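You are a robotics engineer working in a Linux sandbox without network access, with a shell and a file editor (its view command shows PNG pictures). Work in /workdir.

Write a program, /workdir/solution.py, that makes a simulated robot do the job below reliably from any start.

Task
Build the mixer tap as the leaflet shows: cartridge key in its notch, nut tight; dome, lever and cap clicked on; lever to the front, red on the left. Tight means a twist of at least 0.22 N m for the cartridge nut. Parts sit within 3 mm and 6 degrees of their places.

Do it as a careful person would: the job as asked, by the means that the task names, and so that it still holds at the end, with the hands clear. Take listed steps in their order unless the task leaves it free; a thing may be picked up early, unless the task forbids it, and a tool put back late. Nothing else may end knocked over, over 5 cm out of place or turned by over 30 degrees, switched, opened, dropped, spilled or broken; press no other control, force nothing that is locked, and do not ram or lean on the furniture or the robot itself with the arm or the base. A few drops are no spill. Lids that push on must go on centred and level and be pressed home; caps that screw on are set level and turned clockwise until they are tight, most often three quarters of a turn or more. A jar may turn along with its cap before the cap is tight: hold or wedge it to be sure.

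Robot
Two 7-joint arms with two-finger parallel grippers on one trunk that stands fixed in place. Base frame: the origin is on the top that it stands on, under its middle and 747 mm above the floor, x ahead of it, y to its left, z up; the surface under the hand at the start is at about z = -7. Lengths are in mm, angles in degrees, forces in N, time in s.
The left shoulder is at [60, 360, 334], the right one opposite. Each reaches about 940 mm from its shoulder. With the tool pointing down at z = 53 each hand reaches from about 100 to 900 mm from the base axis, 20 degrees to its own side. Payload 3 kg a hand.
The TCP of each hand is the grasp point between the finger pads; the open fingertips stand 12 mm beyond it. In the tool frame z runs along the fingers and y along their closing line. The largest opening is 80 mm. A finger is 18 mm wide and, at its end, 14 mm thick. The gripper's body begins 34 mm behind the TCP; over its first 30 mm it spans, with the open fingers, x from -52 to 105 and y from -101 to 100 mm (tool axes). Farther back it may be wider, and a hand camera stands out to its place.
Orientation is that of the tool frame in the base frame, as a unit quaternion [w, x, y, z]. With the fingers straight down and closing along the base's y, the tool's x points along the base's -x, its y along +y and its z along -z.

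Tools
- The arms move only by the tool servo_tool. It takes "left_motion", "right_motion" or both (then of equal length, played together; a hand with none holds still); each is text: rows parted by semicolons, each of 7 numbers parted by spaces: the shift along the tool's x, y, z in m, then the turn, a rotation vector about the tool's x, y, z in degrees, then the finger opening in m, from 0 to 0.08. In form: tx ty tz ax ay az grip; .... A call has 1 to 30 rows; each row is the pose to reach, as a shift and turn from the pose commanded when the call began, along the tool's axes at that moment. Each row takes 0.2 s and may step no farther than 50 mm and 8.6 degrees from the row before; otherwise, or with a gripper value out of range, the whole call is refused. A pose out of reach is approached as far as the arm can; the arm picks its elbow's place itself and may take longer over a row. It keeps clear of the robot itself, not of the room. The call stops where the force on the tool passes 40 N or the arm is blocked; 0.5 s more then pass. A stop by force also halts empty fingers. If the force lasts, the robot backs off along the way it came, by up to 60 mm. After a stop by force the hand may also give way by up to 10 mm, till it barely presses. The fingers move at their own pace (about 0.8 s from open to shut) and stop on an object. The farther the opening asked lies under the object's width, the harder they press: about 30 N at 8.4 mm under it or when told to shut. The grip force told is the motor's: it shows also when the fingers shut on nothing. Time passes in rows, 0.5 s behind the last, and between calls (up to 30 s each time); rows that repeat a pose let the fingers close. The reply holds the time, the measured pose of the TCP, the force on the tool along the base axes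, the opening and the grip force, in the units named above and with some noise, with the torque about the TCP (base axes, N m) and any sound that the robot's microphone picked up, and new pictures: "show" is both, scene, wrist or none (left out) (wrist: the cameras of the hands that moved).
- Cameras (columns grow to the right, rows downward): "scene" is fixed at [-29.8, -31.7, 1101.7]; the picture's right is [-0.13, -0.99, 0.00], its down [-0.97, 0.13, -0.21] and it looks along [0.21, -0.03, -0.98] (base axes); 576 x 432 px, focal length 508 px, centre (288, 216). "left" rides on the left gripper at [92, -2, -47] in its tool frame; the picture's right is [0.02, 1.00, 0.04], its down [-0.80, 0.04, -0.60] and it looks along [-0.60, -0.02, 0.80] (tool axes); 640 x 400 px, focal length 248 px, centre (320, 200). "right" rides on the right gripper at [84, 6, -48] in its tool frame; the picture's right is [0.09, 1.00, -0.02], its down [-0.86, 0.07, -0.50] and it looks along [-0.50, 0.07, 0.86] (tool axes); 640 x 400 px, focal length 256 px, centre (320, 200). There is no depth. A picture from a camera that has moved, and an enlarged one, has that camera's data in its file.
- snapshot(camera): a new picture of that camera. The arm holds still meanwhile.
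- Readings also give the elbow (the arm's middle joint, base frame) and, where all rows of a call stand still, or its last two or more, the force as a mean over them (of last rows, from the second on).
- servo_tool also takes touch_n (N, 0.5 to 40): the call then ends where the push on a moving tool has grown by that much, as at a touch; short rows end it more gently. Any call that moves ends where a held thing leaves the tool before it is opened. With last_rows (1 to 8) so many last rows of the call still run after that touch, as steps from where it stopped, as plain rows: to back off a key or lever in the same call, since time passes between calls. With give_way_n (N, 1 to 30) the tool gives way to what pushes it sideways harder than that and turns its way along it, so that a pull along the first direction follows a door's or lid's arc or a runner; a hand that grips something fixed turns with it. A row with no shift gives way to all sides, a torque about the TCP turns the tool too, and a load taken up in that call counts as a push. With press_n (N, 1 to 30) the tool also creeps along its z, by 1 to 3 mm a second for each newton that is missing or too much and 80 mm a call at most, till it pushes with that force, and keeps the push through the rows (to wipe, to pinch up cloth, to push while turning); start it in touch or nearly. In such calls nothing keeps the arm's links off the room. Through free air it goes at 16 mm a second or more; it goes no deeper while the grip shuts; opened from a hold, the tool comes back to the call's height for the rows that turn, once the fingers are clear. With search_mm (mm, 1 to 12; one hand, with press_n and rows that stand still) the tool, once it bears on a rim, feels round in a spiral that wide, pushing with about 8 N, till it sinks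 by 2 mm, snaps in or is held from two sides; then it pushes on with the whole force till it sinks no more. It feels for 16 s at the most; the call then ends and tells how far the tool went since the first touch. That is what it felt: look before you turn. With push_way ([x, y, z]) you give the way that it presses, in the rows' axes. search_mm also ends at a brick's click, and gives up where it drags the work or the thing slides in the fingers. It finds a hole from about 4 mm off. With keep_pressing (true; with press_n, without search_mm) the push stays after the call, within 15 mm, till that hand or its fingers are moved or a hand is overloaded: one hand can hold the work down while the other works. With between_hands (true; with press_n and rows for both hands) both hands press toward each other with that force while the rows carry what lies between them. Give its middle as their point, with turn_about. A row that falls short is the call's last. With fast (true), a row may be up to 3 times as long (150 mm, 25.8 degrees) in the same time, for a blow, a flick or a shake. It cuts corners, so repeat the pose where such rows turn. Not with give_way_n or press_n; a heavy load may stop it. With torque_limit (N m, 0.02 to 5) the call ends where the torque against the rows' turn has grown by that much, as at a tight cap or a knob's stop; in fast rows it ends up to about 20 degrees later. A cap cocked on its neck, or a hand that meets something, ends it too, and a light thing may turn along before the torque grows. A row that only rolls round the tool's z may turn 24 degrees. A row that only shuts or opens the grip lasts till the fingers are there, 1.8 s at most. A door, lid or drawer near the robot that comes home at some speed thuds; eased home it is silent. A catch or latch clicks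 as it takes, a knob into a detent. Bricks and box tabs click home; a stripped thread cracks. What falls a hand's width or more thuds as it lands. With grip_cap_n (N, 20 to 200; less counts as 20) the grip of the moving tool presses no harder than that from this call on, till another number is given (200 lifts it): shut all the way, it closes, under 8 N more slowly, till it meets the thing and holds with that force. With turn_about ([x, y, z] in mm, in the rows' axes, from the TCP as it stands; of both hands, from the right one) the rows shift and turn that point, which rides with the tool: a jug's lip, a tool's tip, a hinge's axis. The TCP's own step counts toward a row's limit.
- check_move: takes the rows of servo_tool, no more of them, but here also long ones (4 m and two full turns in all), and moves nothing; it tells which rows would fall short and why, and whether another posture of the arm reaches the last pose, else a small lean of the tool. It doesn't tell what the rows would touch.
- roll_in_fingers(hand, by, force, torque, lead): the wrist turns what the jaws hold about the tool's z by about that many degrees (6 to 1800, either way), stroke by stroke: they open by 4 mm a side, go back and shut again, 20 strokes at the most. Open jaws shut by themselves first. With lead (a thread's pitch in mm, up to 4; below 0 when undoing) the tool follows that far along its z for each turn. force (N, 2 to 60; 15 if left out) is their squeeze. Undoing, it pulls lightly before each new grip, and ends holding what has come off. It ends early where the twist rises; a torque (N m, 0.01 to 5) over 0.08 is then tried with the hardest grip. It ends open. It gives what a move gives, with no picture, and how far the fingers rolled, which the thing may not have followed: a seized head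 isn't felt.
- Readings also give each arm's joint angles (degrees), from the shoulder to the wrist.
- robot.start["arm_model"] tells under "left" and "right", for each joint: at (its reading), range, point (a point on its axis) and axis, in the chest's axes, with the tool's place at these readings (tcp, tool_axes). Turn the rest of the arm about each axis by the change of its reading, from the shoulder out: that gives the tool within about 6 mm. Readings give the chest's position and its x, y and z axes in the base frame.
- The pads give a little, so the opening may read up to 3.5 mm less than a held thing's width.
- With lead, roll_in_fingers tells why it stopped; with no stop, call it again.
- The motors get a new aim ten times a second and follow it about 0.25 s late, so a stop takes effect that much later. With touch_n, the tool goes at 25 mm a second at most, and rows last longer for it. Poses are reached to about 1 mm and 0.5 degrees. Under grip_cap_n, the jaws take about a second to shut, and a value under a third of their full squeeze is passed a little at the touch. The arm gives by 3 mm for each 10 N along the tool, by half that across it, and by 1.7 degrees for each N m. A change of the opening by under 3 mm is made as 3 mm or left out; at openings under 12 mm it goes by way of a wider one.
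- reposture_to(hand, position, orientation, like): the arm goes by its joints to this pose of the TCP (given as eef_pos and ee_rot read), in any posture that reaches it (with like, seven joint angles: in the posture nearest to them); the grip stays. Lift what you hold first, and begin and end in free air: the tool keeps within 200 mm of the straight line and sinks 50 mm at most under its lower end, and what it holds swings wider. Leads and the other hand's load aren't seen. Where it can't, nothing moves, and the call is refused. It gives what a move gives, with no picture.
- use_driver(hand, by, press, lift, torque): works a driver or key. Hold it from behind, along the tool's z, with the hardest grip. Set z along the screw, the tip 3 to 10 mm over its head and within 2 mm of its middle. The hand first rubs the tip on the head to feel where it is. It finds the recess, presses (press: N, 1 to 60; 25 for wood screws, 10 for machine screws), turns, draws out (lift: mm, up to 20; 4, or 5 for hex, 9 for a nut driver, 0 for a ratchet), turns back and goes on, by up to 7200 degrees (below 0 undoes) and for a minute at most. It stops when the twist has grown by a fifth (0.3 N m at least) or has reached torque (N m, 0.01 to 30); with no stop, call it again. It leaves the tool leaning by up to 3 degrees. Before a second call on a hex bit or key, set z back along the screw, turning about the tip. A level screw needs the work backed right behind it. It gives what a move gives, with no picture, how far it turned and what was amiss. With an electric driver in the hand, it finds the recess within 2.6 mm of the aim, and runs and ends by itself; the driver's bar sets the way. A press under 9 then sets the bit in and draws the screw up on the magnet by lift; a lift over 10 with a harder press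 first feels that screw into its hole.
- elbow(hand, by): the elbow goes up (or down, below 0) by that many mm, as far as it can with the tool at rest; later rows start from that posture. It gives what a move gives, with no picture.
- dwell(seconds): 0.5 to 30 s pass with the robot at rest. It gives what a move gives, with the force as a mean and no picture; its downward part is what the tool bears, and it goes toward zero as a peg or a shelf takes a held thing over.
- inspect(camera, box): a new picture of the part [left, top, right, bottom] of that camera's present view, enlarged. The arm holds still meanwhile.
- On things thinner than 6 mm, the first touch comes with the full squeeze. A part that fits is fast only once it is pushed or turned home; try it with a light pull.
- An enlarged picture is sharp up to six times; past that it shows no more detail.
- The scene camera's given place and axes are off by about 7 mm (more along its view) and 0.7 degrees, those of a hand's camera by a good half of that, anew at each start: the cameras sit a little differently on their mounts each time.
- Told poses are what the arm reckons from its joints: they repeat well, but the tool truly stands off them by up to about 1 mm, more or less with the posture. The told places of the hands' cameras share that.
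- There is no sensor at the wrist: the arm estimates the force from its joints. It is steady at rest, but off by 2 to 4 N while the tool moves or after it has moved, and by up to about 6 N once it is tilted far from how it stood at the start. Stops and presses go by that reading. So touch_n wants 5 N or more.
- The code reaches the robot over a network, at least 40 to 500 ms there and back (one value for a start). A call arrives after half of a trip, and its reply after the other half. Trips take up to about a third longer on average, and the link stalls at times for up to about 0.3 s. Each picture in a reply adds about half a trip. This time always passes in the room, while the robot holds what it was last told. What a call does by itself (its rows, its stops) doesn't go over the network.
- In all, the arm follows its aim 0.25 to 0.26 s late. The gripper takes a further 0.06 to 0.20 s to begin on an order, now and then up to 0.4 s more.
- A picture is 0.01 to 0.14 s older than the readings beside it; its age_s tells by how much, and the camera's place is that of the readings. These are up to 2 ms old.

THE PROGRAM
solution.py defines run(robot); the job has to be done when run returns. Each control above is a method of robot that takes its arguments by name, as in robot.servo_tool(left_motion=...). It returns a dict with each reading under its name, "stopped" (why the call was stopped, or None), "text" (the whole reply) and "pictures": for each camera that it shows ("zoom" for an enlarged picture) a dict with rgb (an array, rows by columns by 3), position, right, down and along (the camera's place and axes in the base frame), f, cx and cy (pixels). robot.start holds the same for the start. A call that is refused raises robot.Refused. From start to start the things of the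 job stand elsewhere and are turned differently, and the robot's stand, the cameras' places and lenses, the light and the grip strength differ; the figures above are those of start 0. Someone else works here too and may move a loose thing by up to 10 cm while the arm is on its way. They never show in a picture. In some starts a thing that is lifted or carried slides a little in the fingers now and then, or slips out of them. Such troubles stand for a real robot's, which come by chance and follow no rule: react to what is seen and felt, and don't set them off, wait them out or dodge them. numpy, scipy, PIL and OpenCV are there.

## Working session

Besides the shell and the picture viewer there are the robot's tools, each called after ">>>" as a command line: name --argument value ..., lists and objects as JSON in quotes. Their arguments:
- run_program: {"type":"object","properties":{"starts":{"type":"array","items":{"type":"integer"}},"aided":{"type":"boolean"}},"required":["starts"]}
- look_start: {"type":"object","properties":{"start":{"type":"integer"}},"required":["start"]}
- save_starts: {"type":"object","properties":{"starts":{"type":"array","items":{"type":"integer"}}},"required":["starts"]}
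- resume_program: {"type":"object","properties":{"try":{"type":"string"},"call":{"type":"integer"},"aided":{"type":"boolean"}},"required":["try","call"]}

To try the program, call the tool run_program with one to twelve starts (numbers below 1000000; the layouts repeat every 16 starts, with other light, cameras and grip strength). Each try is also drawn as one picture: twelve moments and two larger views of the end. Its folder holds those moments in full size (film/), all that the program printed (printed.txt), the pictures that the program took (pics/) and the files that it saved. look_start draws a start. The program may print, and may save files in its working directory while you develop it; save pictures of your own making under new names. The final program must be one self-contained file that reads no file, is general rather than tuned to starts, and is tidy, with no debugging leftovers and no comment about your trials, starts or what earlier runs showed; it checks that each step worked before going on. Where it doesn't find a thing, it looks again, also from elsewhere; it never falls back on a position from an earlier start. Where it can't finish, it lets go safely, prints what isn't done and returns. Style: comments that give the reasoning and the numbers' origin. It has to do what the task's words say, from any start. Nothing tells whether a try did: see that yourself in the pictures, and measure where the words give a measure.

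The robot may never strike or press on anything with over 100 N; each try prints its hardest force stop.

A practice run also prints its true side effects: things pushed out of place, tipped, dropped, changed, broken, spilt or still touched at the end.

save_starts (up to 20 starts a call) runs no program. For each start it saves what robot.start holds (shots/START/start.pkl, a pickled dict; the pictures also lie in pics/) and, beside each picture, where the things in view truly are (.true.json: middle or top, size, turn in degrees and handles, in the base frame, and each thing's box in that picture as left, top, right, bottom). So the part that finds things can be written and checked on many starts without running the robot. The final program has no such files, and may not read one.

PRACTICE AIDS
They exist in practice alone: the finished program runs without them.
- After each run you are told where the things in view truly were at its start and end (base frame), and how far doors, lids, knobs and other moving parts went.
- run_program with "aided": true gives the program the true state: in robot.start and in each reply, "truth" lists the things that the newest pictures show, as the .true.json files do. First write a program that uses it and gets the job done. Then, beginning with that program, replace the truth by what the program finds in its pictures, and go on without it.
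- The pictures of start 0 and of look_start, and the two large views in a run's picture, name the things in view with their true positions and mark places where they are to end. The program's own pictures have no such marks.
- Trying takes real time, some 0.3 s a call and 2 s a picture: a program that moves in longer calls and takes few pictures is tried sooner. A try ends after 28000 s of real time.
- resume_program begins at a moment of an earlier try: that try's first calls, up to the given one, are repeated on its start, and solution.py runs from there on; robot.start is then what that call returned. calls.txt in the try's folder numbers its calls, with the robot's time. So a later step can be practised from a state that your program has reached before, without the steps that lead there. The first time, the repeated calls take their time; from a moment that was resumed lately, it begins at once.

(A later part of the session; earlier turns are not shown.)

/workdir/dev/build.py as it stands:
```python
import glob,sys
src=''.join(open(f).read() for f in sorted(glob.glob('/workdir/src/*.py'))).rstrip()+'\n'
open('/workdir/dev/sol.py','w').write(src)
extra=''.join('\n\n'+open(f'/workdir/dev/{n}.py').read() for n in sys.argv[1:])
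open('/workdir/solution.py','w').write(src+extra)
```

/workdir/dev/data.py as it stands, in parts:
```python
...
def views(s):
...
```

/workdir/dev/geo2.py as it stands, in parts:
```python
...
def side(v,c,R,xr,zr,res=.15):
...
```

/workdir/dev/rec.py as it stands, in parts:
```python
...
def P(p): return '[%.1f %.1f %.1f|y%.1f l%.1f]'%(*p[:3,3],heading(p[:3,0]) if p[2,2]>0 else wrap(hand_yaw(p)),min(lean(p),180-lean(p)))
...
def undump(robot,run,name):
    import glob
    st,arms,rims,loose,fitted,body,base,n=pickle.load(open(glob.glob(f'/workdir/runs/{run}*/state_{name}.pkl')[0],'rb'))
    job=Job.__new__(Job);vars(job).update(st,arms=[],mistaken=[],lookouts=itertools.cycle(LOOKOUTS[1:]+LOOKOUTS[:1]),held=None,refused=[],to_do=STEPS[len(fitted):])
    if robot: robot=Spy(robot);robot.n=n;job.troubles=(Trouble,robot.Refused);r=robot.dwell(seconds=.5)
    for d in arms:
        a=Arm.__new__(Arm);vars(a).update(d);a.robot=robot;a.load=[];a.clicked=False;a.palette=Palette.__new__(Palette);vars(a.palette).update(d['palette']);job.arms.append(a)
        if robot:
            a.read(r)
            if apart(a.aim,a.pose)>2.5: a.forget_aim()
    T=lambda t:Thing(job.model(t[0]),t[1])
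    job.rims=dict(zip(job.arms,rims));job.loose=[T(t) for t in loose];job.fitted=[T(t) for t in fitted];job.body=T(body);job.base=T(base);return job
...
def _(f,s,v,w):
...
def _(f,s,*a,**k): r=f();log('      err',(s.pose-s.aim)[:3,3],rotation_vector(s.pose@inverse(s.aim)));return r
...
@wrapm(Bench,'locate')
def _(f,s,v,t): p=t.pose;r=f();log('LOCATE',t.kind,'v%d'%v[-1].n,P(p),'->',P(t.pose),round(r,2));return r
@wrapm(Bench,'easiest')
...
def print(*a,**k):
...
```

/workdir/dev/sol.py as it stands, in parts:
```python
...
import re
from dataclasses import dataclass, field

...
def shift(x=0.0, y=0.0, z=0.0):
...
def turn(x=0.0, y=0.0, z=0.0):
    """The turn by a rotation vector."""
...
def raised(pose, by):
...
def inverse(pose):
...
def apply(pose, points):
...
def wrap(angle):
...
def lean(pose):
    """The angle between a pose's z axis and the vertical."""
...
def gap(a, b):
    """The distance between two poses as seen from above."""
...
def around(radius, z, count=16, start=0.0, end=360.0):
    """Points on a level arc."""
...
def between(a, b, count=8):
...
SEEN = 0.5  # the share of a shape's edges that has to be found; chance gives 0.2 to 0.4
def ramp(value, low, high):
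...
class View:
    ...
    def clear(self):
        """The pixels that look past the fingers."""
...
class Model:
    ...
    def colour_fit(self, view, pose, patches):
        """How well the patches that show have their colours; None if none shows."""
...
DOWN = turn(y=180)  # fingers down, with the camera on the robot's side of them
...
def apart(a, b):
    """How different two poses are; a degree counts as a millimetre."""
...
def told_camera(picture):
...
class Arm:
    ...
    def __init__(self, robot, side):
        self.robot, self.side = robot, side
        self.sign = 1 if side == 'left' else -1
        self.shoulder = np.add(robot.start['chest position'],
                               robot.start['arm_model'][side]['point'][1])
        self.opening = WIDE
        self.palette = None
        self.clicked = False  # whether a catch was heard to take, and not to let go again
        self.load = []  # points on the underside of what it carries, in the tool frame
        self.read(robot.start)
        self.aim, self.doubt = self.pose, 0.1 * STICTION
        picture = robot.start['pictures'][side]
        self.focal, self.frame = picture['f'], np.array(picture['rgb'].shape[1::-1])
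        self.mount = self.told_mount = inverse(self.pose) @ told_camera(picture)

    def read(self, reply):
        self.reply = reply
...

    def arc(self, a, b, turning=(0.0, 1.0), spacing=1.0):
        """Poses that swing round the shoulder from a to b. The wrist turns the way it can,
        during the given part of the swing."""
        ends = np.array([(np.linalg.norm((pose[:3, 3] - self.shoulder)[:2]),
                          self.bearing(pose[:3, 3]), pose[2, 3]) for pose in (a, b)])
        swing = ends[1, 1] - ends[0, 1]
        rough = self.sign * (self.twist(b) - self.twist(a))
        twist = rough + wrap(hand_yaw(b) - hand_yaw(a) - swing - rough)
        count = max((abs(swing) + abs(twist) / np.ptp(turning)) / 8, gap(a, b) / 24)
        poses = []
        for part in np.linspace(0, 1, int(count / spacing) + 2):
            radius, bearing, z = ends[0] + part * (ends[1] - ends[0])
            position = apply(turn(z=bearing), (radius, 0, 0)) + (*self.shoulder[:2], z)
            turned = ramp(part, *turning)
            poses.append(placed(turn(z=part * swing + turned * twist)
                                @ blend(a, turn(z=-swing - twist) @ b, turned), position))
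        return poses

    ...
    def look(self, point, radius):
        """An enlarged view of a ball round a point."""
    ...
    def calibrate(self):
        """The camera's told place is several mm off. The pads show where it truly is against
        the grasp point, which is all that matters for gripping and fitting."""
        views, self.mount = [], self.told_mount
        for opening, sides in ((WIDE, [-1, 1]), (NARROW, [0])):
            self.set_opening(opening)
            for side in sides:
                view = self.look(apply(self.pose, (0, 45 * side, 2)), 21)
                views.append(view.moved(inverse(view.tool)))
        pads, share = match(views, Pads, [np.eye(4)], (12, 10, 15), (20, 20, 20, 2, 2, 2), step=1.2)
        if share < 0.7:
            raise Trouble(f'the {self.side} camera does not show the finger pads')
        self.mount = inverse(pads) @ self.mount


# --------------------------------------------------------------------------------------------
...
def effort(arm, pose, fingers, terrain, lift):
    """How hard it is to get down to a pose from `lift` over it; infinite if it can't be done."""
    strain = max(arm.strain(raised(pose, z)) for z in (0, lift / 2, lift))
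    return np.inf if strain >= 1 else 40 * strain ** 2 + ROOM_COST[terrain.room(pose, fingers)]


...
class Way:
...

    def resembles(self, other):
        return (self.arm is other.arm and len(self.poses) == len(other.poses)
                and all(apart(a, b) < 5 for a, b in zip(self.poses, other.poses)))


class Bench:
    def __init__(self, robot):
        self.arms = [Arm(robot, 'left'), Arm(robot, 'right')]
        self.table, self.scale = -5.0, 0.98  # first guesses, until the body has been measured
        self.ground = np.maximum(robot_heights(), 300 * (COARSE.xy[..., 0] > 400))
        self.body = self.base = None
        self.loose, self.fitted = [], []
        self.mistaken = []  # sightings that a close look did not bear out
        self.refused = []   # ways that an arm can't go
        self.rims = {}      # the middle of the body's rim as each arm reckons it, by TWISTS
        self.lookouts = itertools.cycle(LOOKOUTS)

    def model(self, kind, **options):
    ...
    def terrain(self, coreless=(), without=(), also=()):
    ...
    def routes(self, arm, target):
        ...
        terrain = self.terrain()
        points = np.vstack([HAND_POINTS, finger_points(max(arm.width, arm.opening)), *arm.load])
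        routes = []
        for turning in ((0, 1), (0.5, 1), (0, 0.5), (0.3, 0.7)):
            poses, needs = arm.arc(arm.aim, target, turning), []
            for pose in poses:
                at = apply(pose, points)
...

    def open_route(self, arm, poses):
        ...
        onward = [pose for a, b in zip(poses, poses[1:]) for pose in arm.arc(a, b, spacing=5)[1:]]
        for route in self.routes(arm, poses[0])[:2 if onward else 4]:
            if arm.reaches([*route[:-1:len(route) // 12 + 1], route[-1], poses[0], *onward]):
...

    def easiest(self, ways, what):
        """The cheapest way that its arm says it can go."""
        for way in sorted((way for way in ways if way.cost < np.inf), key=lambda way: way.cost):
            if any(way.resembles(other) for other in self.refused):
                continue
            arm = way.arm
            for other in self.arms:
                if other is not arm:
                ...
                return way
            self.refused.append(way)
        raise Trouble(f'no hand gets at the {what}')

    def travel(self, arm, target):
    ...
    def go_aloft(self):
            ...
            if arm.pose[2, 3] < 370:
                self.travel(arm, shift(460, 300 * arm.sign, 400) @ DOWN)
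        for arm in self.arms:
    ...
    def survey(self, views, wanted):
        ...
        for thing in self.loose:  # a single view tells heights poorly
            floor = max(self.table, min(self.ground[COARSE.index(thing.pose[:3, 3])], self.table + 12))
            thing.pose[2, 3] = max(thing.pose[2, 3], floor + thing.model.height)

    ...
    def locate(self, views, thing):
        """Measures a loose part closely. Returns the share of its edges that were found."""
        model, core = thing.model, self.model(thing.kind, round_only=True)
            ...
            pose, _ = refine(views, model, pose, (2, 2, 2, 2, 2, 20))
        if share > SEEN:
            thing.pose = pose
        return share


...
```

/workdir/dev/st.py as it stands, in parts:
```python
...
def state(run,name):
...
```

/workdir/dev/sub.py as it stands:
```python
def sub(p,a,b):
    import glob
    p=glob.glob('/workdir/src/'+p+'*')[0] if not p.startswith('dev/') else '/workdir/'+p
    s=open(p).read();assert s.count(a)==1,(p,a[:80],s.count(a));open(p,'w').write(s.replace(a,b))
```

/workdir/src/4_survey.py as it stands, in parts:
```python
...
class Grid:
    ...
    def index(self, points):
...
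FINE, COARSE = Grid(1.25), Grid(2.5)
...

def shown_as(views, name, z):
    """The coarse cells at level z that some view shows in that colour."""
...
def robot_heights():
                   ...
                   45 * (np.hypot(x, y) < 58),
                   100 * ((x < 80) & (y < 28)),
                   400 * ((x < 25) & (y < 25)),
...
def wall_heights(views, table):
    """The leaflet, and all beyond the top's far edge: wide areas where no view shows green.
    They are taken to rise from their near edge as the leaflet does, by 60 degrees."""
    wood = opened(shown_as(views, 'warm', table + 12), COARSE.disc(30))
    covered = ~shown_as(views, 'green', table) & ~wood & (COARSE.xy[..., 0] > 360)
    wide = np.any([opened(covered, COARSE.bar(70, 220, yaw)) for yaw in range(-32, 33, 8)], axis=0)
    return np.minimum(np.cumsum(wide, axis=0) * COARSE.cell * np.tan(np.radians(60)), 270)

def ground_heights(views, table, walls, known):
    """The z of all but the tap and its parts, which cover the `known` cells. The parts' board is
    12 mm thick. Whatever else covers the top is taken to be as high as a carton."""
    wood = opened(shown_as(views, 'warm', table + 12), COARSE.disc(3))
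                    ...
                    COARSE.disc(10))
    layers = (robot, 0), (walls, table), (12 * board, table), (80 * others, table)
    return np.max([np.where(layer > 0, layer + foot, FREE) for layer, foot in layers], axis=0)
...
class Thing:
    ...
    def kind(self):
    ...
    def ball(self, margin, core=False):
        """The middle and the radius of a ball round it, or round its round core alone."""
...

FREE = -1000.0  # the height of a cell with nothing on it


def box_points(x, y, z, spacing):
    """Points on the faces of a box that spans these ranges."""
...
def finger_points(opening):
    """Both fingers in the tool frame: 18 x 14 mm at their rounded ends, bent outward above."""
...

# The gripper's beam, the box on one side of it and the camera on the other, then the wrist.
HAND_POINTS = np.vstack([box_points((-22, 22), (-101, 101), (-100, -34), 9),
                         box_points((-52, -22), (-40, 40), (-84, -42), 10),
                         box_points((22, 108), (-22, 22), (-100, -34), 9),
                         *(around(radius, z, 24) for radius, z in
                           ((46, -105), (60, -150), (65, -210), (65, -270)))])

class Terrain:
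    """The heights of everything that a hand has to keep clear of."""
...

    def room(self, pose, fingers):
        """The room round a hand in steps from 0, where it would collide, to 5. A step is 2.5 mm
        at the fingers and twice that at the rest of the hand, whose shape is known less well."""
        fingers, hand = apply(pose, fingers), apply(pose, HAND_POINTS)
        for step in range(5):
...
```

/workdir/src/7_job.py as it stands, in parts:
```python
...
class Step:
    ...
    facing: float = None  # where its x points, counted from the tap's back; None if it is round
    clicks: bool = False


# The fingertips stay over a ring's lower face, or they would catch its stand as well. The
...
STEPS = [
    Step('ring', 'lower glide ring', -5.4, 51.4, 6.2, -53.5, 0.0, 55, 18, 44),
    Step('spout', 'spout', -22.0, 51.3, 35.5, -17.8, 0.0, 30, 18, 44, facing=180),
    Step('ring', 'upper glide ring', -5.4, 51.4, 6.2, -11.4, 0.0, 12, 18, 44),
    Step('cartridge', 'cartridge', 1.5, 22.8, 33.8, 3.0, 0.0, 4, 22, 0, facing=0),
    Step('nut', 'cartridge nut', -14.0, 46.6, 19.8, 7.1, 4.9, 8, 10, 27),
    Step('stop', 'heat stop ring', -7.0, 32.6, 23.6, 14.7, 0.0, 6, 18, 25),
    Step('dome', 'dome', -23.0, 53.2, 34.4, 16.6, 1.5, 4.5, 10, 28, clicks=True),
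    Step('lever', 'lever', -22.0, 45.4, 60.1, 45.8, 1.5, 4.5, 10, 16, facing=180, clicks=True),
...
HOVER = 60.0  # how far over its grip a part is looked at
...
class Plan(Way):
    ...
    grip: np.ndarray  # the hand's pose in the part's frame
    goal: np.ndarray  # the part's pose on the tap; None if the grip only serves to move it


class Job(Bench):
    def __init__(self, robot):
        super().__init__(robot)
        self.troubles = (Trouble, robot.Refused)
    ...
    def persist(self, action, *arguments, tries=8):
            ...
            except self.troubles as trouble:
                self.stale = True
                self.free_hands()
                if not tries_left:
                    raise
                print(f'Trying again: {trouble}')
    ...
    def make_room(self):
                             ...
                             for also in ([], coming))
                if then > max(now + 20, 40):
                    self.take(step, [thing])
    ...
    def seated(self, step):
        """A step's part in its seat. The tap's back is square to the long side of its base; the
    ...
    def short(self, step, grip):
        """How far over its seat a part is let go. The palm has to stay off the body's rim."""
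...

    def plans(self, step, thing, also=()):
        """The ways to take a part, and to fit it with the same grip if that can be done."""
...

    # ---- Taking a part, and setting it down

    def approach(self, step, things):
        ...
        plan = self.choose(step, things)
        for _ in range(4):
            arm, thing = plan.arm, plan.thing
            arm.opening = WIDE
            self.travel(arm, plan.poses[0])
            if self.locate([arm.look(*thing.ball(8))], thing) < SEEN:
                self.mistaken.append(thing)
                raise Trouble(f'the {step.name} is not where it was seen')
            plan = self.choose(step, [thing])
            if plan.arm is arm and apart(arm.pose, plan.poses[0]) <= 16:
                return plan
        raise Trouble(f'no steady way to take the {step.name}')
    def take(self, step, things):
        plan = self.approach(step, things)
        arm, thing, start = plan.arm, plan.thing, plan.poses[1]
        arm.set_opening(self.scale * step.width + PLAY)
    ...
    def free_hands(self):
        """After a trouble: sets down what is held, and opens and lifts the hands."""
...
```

```bash
cd /workdir && dev/py - <<'EOF'
from sub import sub
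# geometry
sub('4',"""                   100 * ((x < 80) & (y < 28)),""","""                   107 * ((x < 74) & (y < 28)),""")
sub('4','''    They are taken to rise from their near edge as the leaflet does, by 60 degrees."""''','''    They are taken to rise from their near edge as the leaflet does, by a good 70 degrees, and
    on to a height that no hand crosses, for there may be a wall."""''')
sub('4',"np.tan(np.radians(60)), 270)","np.tan(np.radians(72)), 500)")
sub('4','''The parts' board is
    12 mm thick. Whatever else''','''Whatever else''')
sub('4','''which cover the `known` cells. Whatever else covers the top is taken to be as high as a carton."""''','''which cover the `known` cells. Whatever covers
    the top and is not the parts' wooden board is taken to be as high as a carton."""''')
sub('4',"(12 * board, table)","((BOARD - 3) * board, table)")
import re
p='/workdir/src/4_survey.py';s=open(p).read();s=s.replace("table + 12)","table + BOARD)")
s=s.replace("def shown_as(","BOARD = 8.0     # the thickness of the parts' board\nFREE = -1000.0  # the height of a cell with nothing on it\n\n\ndef shown_as(").replace("FREE = -1000.0  # the height of a cell with nothing on it\n\n\ndef box_points","def box_points")
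i=s.index("# The gripper's beam");k=s.index("class Terrain")
s=s[:i]+'''def hand_points(mount):
    """The rest of a hand in the tool frame, as measured in the other hand's pictures: its beam,
    the box on one side, the camera on its strut on the other, and the wrist."""
    strut = between((25, 0, -93), apply(mount, (0, 0, -13)))
    return np.vstack([box_points((-22, 22), (-101, 101), (-100, -34), 9),
                      box_points((-52, -22), (-17, 17), (-83, -43), 8),
                      apply(mount, box_points((-14, 14), (-14, 14), (-27, 0), 8)),
                      strut + (0, 6, 6), strut + (0, -6, 6),
                      *(around(radius, z, 24) for radius, z in
                        ((46, -105), (60, -150), (65, -210), (65, -270)))])


'''+s[k:]
open(p,'w').write(s)
sub('4',"def room(self, pose, fingers):","def room(self, pose, fingers, hand):")
sub('4',"apply(pose, HAND_POINTS)","apply(pose, hand)")
sub('6',"terrain.room(pose, fingers)","terrain.room(pose, fingers, arm.hand)")
sub('6',"[HAND_POINTS, ","[arm.hand, ")
sub('5',"""        self.mount = self.told_mount = inverse(self.pose) @ told_camera(picture)
""","""        self.mount = self.told_mount = inverse(self.pose) @ told_camera(picture)
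        self.hand = hand_points(self.mount)
""")
sub('5',"""        self.mount = inverse(pads) @ self.mount
""","""        self.mount = inverse(pads) @ self.mount
        self.hand = hand_points(self.mount)
""")
sub('6',"""            floor = max(self.table, min(self.ground[COARSE.index(thing.pose[:3, 3])], self.table + 12))
""","""            floor = self.table + BOARD * (self.ground[COARSE.index(thing.pose[:3, 3])] > FREE)
""")
# corridor
sub('5','''    def arc(self, a, b, turning=(0.0, 1.0), spacing=1.0):
        """Poses that swing round the shoulder from a to b. The wrist turns the way it can,
        during the given part of the swing."""''','''    def arc(self, a, b, turning=(0.0, 1.0), front=420.0, spacing=1.0):
        """Poses that swing round the shoulder from a to b, but not needlessly far ahead, where
        the leaflet stands. The wrist turns the way it can, during the given part of the swing."""''')
sub('5',"""            turned = ramp(part, *turning)
""","""            limits = [end[0, 3] - gap(end, shift(*position)) for end in (a, b)]
            position[0] = min(position[0], max(front, *limits))
            turned = ramp(part, *turning)
""")
sub('6',"""        for turning in ((0, 1), (0.5, 1), (0, 0.5), (0.3, 0.7)):
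            poses, needs = arm.arc(arm.aim, target, turning), []
""","""        for turning, front in itertools.product(((0, 1), (0.5, 1), (0, 0.5)), (420, 380, 330)):
            poses, needs = arm.arc(arm.aim, target, turning, front), []
""")
sub('6',"[:2 if onward else 4]","[:2 if onward else 6]")
sub('6',"shift(460, 300 * arm.sign, 400)","shift(420, 300 * arm.sign, 400)")
# colour check, unlucky ways
sub('6','''        """Measures a loose part closely. Returns the share of its edges that were found."""''','''        """Measures a loose part closely. Returns whether its edges and its colour were found."""''')
sub('6',"""        if share > SEEN:
            thing.pose = pose
        return share
""","""        if share < SEEN or (model.colour_fit(views[0], pose, model.shape.colours[:1]) or 0) < 0.33:
            return False
        thing.pose = pose
        return True
""")
sub('7',"if self.locate([arm.look(*thing.ball(8))], thing) < SEEN:","if not self.locate([arm.look(*thing.ball(8))], thing):")
sub('dev/rec.py',"'->',P(t.pose),round(r,2))","'->',P(t.pose),max(_sh),r or 'LOST')")
sub('dev/rec.py',"def _(f,s,v,t): p=t.pose;","def _(f,s,v,t): _sh.clear();p=t.pose;")
sub('6',"""    def resembles(self, other):
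        return (self.arm is other.arm and len(self.poses) == len(other.poses)
                and all(apart(a, b) < 5 for a, b in zip(self.poses, other.poses)))
""","""    def resembles(self, other, within):
        return (self.arm is other.arm and len(self.poses) >= len(other.poses)
                and all(apart(a, b) < within for a, b in zip(self.poses, other.poses)))
""")
sub('6',"""        self.refused = []   # ways that an arm can't go
""","""        self.refused = []   # ways that an arm can't go
        self.unlucky = []   # ways that ended in trouble
        self.chosen = None  # the way last chosen
""")
sub('6',"""        for way in sorted((way for way in ways if way.cost < np.inf), key=lambda way: way.cost):
            if any(way.resembles(other) for other in self.refused):
                continue
            arm = way.arm
""","""        def cost(way):
            return way.cost + 20 * sum(way.resembles(other, 25) for other in self.unlucky)

        for way in sorted((way for way in ways if way.cost < np.inf), key=cost):
            if any(way.resembles(other, 6) for other in self.refused):
                continue
            arm, self.chosen = way.arm, way
""")
sub('6',"""            self.refused.append(way)
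        raise""","""            self.refused.append(way)
        self.refused.clear()  # they get another chance at the next try
        raise""")
sub('7',"""                self.stale = True
                self.free_hands()
""","""                self.stale = True
                self.unlucky += [self.chosen] if self.chosen else []
                self.free_hands()
""")
sub('dev/rec.py',"refused=[],","refused=[],unlucky=[],chosen=None,")
sub('dev/rec.py',"a.load=[];","a.load=[];a.hand=hand_points(a.mount);")
sub('dev/st.py',"a.load=[];","a.load=[];a.hand=hand_points(a.mount);")
# grips
sub('1',"dataclass, field","dataclass, field, replace")
sub('7',"""    clicks: bool = False
""","""    clicks: bool = False
    out: float = 0.0  # how far out from its axis it is gripped
""")
s=open('/workdir/src/7_job.py').read()
s=s.replace("-5.4, 51.4","-6.0, 51.4").replace("-7.0, 32.6","-7.5, 32.6").replace("-23.0, 53.2","-19.5, 53.2")
s=s.replace("""]

PLAY =""","""]
# Where their hubs are hemmed in, the spout can be moved by its tube and the lever by its handle.
SPARE_GRIPS = dict(spout=dict(out=48.0, tips=-23.0, width=20.9),
                   lever=dict(out=44.0, tips=-13.0, width=21.0))

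PLAY =""")
i=s.index("    def plans(self");k=s.index("    # ---- Taking a part")
s=s[:i]+'''    def grips_for(self, step, fingers):
        """Sets of grips that differ by their yaw alone, each with its cost. The hand may tilt
        about the closing line, and beside an obstacle it may use just one half of its pads."""
        # The pads' grooves hold the spout's hub against its overhang best at these angles.
        yaws = range(0, 360, 180 if step.out else 45 if step.kind == 'spout' else 15)
        for tilt, spot in itertools.product(range(-30, 61, 10), ((0, 0, 0), (4, 0, 9), (-4, 0, 9))):
            tilted = DOWN @ turn(y=tilt) @ inverse(shift(*spot))
            height = self.scale * step.tips - apply(tilted, fingers)[:, 2].min()
            yield (abs(tilt) + 5 * (tilt != 0) + 24 * any(spot),
                   {yaw: shift(self.scale * step.out, 0, height) @ turn(z=yaw) @ tilted for yaw in yaws})

    def plans(self, step, thing, also=()):
        """The ways to take a part, and to fit it with the same grip where that can be done."""
        fingers = finger_points(self.scale * step.width + PLAY)
        at_part = self.terrain([thing], [thing] if step.out else [], also)
        at_tap = self.terrain([self.body, *self.fitted, *also], [thing], also)
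        goal, over = self.seated(step).pose, self.over(step)
        for arm, (toll, grips) in itertools.product(self.arms, self.grips_for(step, fingers)):
            ends = {yaw: raised(goal @ grip, self.short(step, grip)) for yaw, grip in grips.items()}
            end_costs = {yaw: effort(arm, end, fingers, at_tap, over) for yaw, end in ends.items()}
            twists = {yaw: arm.twist(end) for yaw, end in ends.items()}
            for yaw, grip in grips.items():
                start = thing.pose @ grip
                poses, twist = [raised(start, z) for z in (HOVER, 0, 110)], arm.twist(start)
                cost = effort(arm, start, fingers, at_tap if thing in self.fitted else at_part, 110)
                cost += toll + 0.02 * (gap(arm.pose, start) + abs(twist - arm.twist(arm.pose)))
                if step.kind == 'cartridge':  # the neck must not hide the key from the camera
                    cost += 40 * ramp(abs(wrap(yaw)), 80, 40)
                yield Plan(cost + 60, arm, poses, step, thing, grip, None)
                if lean(grip @ DOWN) < 35 and not step.out:
                    end = min(grips if step.facing is None else [yaw],
                              key=lambda other: end_costs[other] + 0.01 * abs(twists[other] - twist))
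                    yield Plan(cost + end_costs[end], arm, [*poses, raised(ends[end], over), ends[end]],
                               step, thing, grip, goal @ turn(z=end - yaw))
        if step.kind in SPARE_GRIPS and not step.out:
            for plan in self.plans(replace(step, **SPARE_GRIPS[step.kind]), thing, also):
                yield replace(plan, cost=plan.cost + 40)

    def choose(self, step, things, reluctance=0):
        """The easiest plan. Those for which a hand has to move first cost that much more."""
        plans = [plan for thing in things for plan in self.plans(step, thing) if plan.cost < np.inf]
        for plan in plans:
            plan.cost += 0 if plan.begun else reluctance
        return self.easiest(plans, step.name)

'''+s[k:]
open('/workdir/src/7_job.py','w').write(s)
sub('7',"""None if the grip only serves to move it
""","""None if the grip only serves to move it

    @property
    def begun(self):
        return apart(self.arm.pose, self.poses[0]) < 16
""")
sub('7',"""        for _ in range(4):
            arm, thing = plan.arm, plan.thing""","""        for reluctance in (10, 40, 200, 200):
            arm, thing = plan.arm, plan.thing""")
sub('7',"""            plan = self.choose(step, [thing])
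            if plan.arm is arm and apart(arm.pose, plan.poses[0]) <= 16:
""","""            plan = self.choose(step, [thing], reluctance)
            if plan.begun:
""")
sub('7',"arm, thing, start = plan.arm, plan.thing, plan.poses[1]","step, arm, thing, start = plan.step, plan.arm, plan.thing, plan.poses[1]")
sub('7',"if then > max(now + 20, 40):","if then > np.clip(now + 20, 40, 120):")
EOF
python3 dev/build.py; cat > dev/t_plan2.py <<'EOF'
from st import *
import time
for run in sys.argv[1:]:
    j=state(run+'/../'+run,0);t=time.time();line='%s tap(%.0f,%.0f)'%(run,*j.body.pose[:2,3]);j.ground[abs(j.ground-j.table-12)<.1]-=7
    for k,st in enumerate(STEPS):
        th=[x for x in j.loose if x.kind==st.kind]
        if not th: line+=' %s MISSING'%st.kind;continue
        j.fitted=[];now=min((p for x in th for p in j.plans(st,x)),key=lambda p:p.cost)
        j.fitted=[j.seated(o) for o in STEPS[:k]];j.to_do=STEPS[k:]
        p=min((p for x in th for p in j.plans(st,x)),key=lambda p:p.cost);j.loose.remove(p.thing)
        line+=' | %s %s%.0f%s%s'%(st.kind[:3],p.arm.side[0],p.cost,'' if p.cost<now.cost+5 else '(%.0f)'%now.cost,'A' if p.goal is None else '')
    print(line,'%.0fs'%(time.time()-t),flush=True)
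EOF
dev/py dev/t_plan2.py 032_start{0,2,10,15}
```

```text
032_start0 tap(283,-182) | rin r31 | spo l22 | rin r33 | car r50 | nut l89(57) | sto r47 | dom l19 | lev r120A | cap linf(82)A 13s
032_start2 tap(335,-50) | rin r6 | spo r10 | rin r7 | car l95 | nut l19 | sto r4 | dom r3 | lev l25 | cap linf(inf)A 15s
032_start10 tap(295,102) | rin r14 | spo r12 | rin l33 | car r41(4) | nut l20 | sto r4 | dom r3 | lev r116A | cap l52(47) 14s
032_start15 tap(246,78) | rin r5 | spo r16 | rin r18 | car r10 | nut l24 | sto r4 | dom linf(106)A | lev r39(21) | cap l24 14s
```

```bash
cd /workdir && wc -l src/*.py && cat dev/t_plan2.py && cat dev/st.py
```

```text
   86 src/1_head.py
  126 src/2_shapes.py
  342 src/3_vision.py
  262 src/4_survey.py
  256 src/5_arm.py
  252 src/6_bench.py
  488 src/7_job.py
 1812 total
from st import *
import time
for run in sys.argv[1:]:
    j=state(run+'/../'+run,0);t=time.time();line='%s tap(%.0f,%.0f)'%(run,*j.body.pose[:2,3]);j.ground[abs(j.ground-j.table-12)<.1]-=7
    for k,st in enumerate(STEPS):
        th=[x for x in j.loose if x.kind==st.kind]
        if not th: line+=' %s MISSING'%st.kind;continue
        j.fitted=[];now=min((p for x in th for p in j.plans(st,x)),key=lambda p:p.cost)
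        j.fitted=[j.seated(o) for o in STEPS[:k]];j.to_do=STEPS[k:]
        p=min((p for x in th for p in j.plans(st,x)),key=lambda p:p.cost);j.loose.remove(p.thing)
        line+=' | %s %s%.0f%s%s'%(st.kind[:3],p.arm.side[0],p.cost,'' if p.cost<now.cost+5 else '(%.0f)'%now.cost,'A' if p.goal is None else '')
    print(line,'%.0fs'%(time.time()-t),flush=True)
import sys;sys.path.insert(0,'/workdir/dev')
from show import *
def state(run,name):
    st,arms,rims,loose,fitted,body,base,n=pickle.load(open(glob.glob(f'/workdir/runs/{run}*/state_{name}.pkl')[0],'rb'))
    job=Job.__new__(Job);vars(job).update(st,arms=[],mistaken=[],held=None,refused=[],to_do=STEPS[len(fitted):])
    for d in arms:
        a=Arm.__new__(Arm);vars(a).update(d);a.load=[];a.hand=hand_points(a.mount);a.palette=Palette.__new__(Palette);vars(a.palette).update(d['palette']);job.arms.append(a)
    T=lambda t:Thing(job.model(t[0]),t[1])
    job.rims=dict(zip(job.arms,rims));job.loose=[T(t) for t in loose];job.fitted=[T(t) for t in fitted];job.body=T(body);job.base=T(base);return job
```

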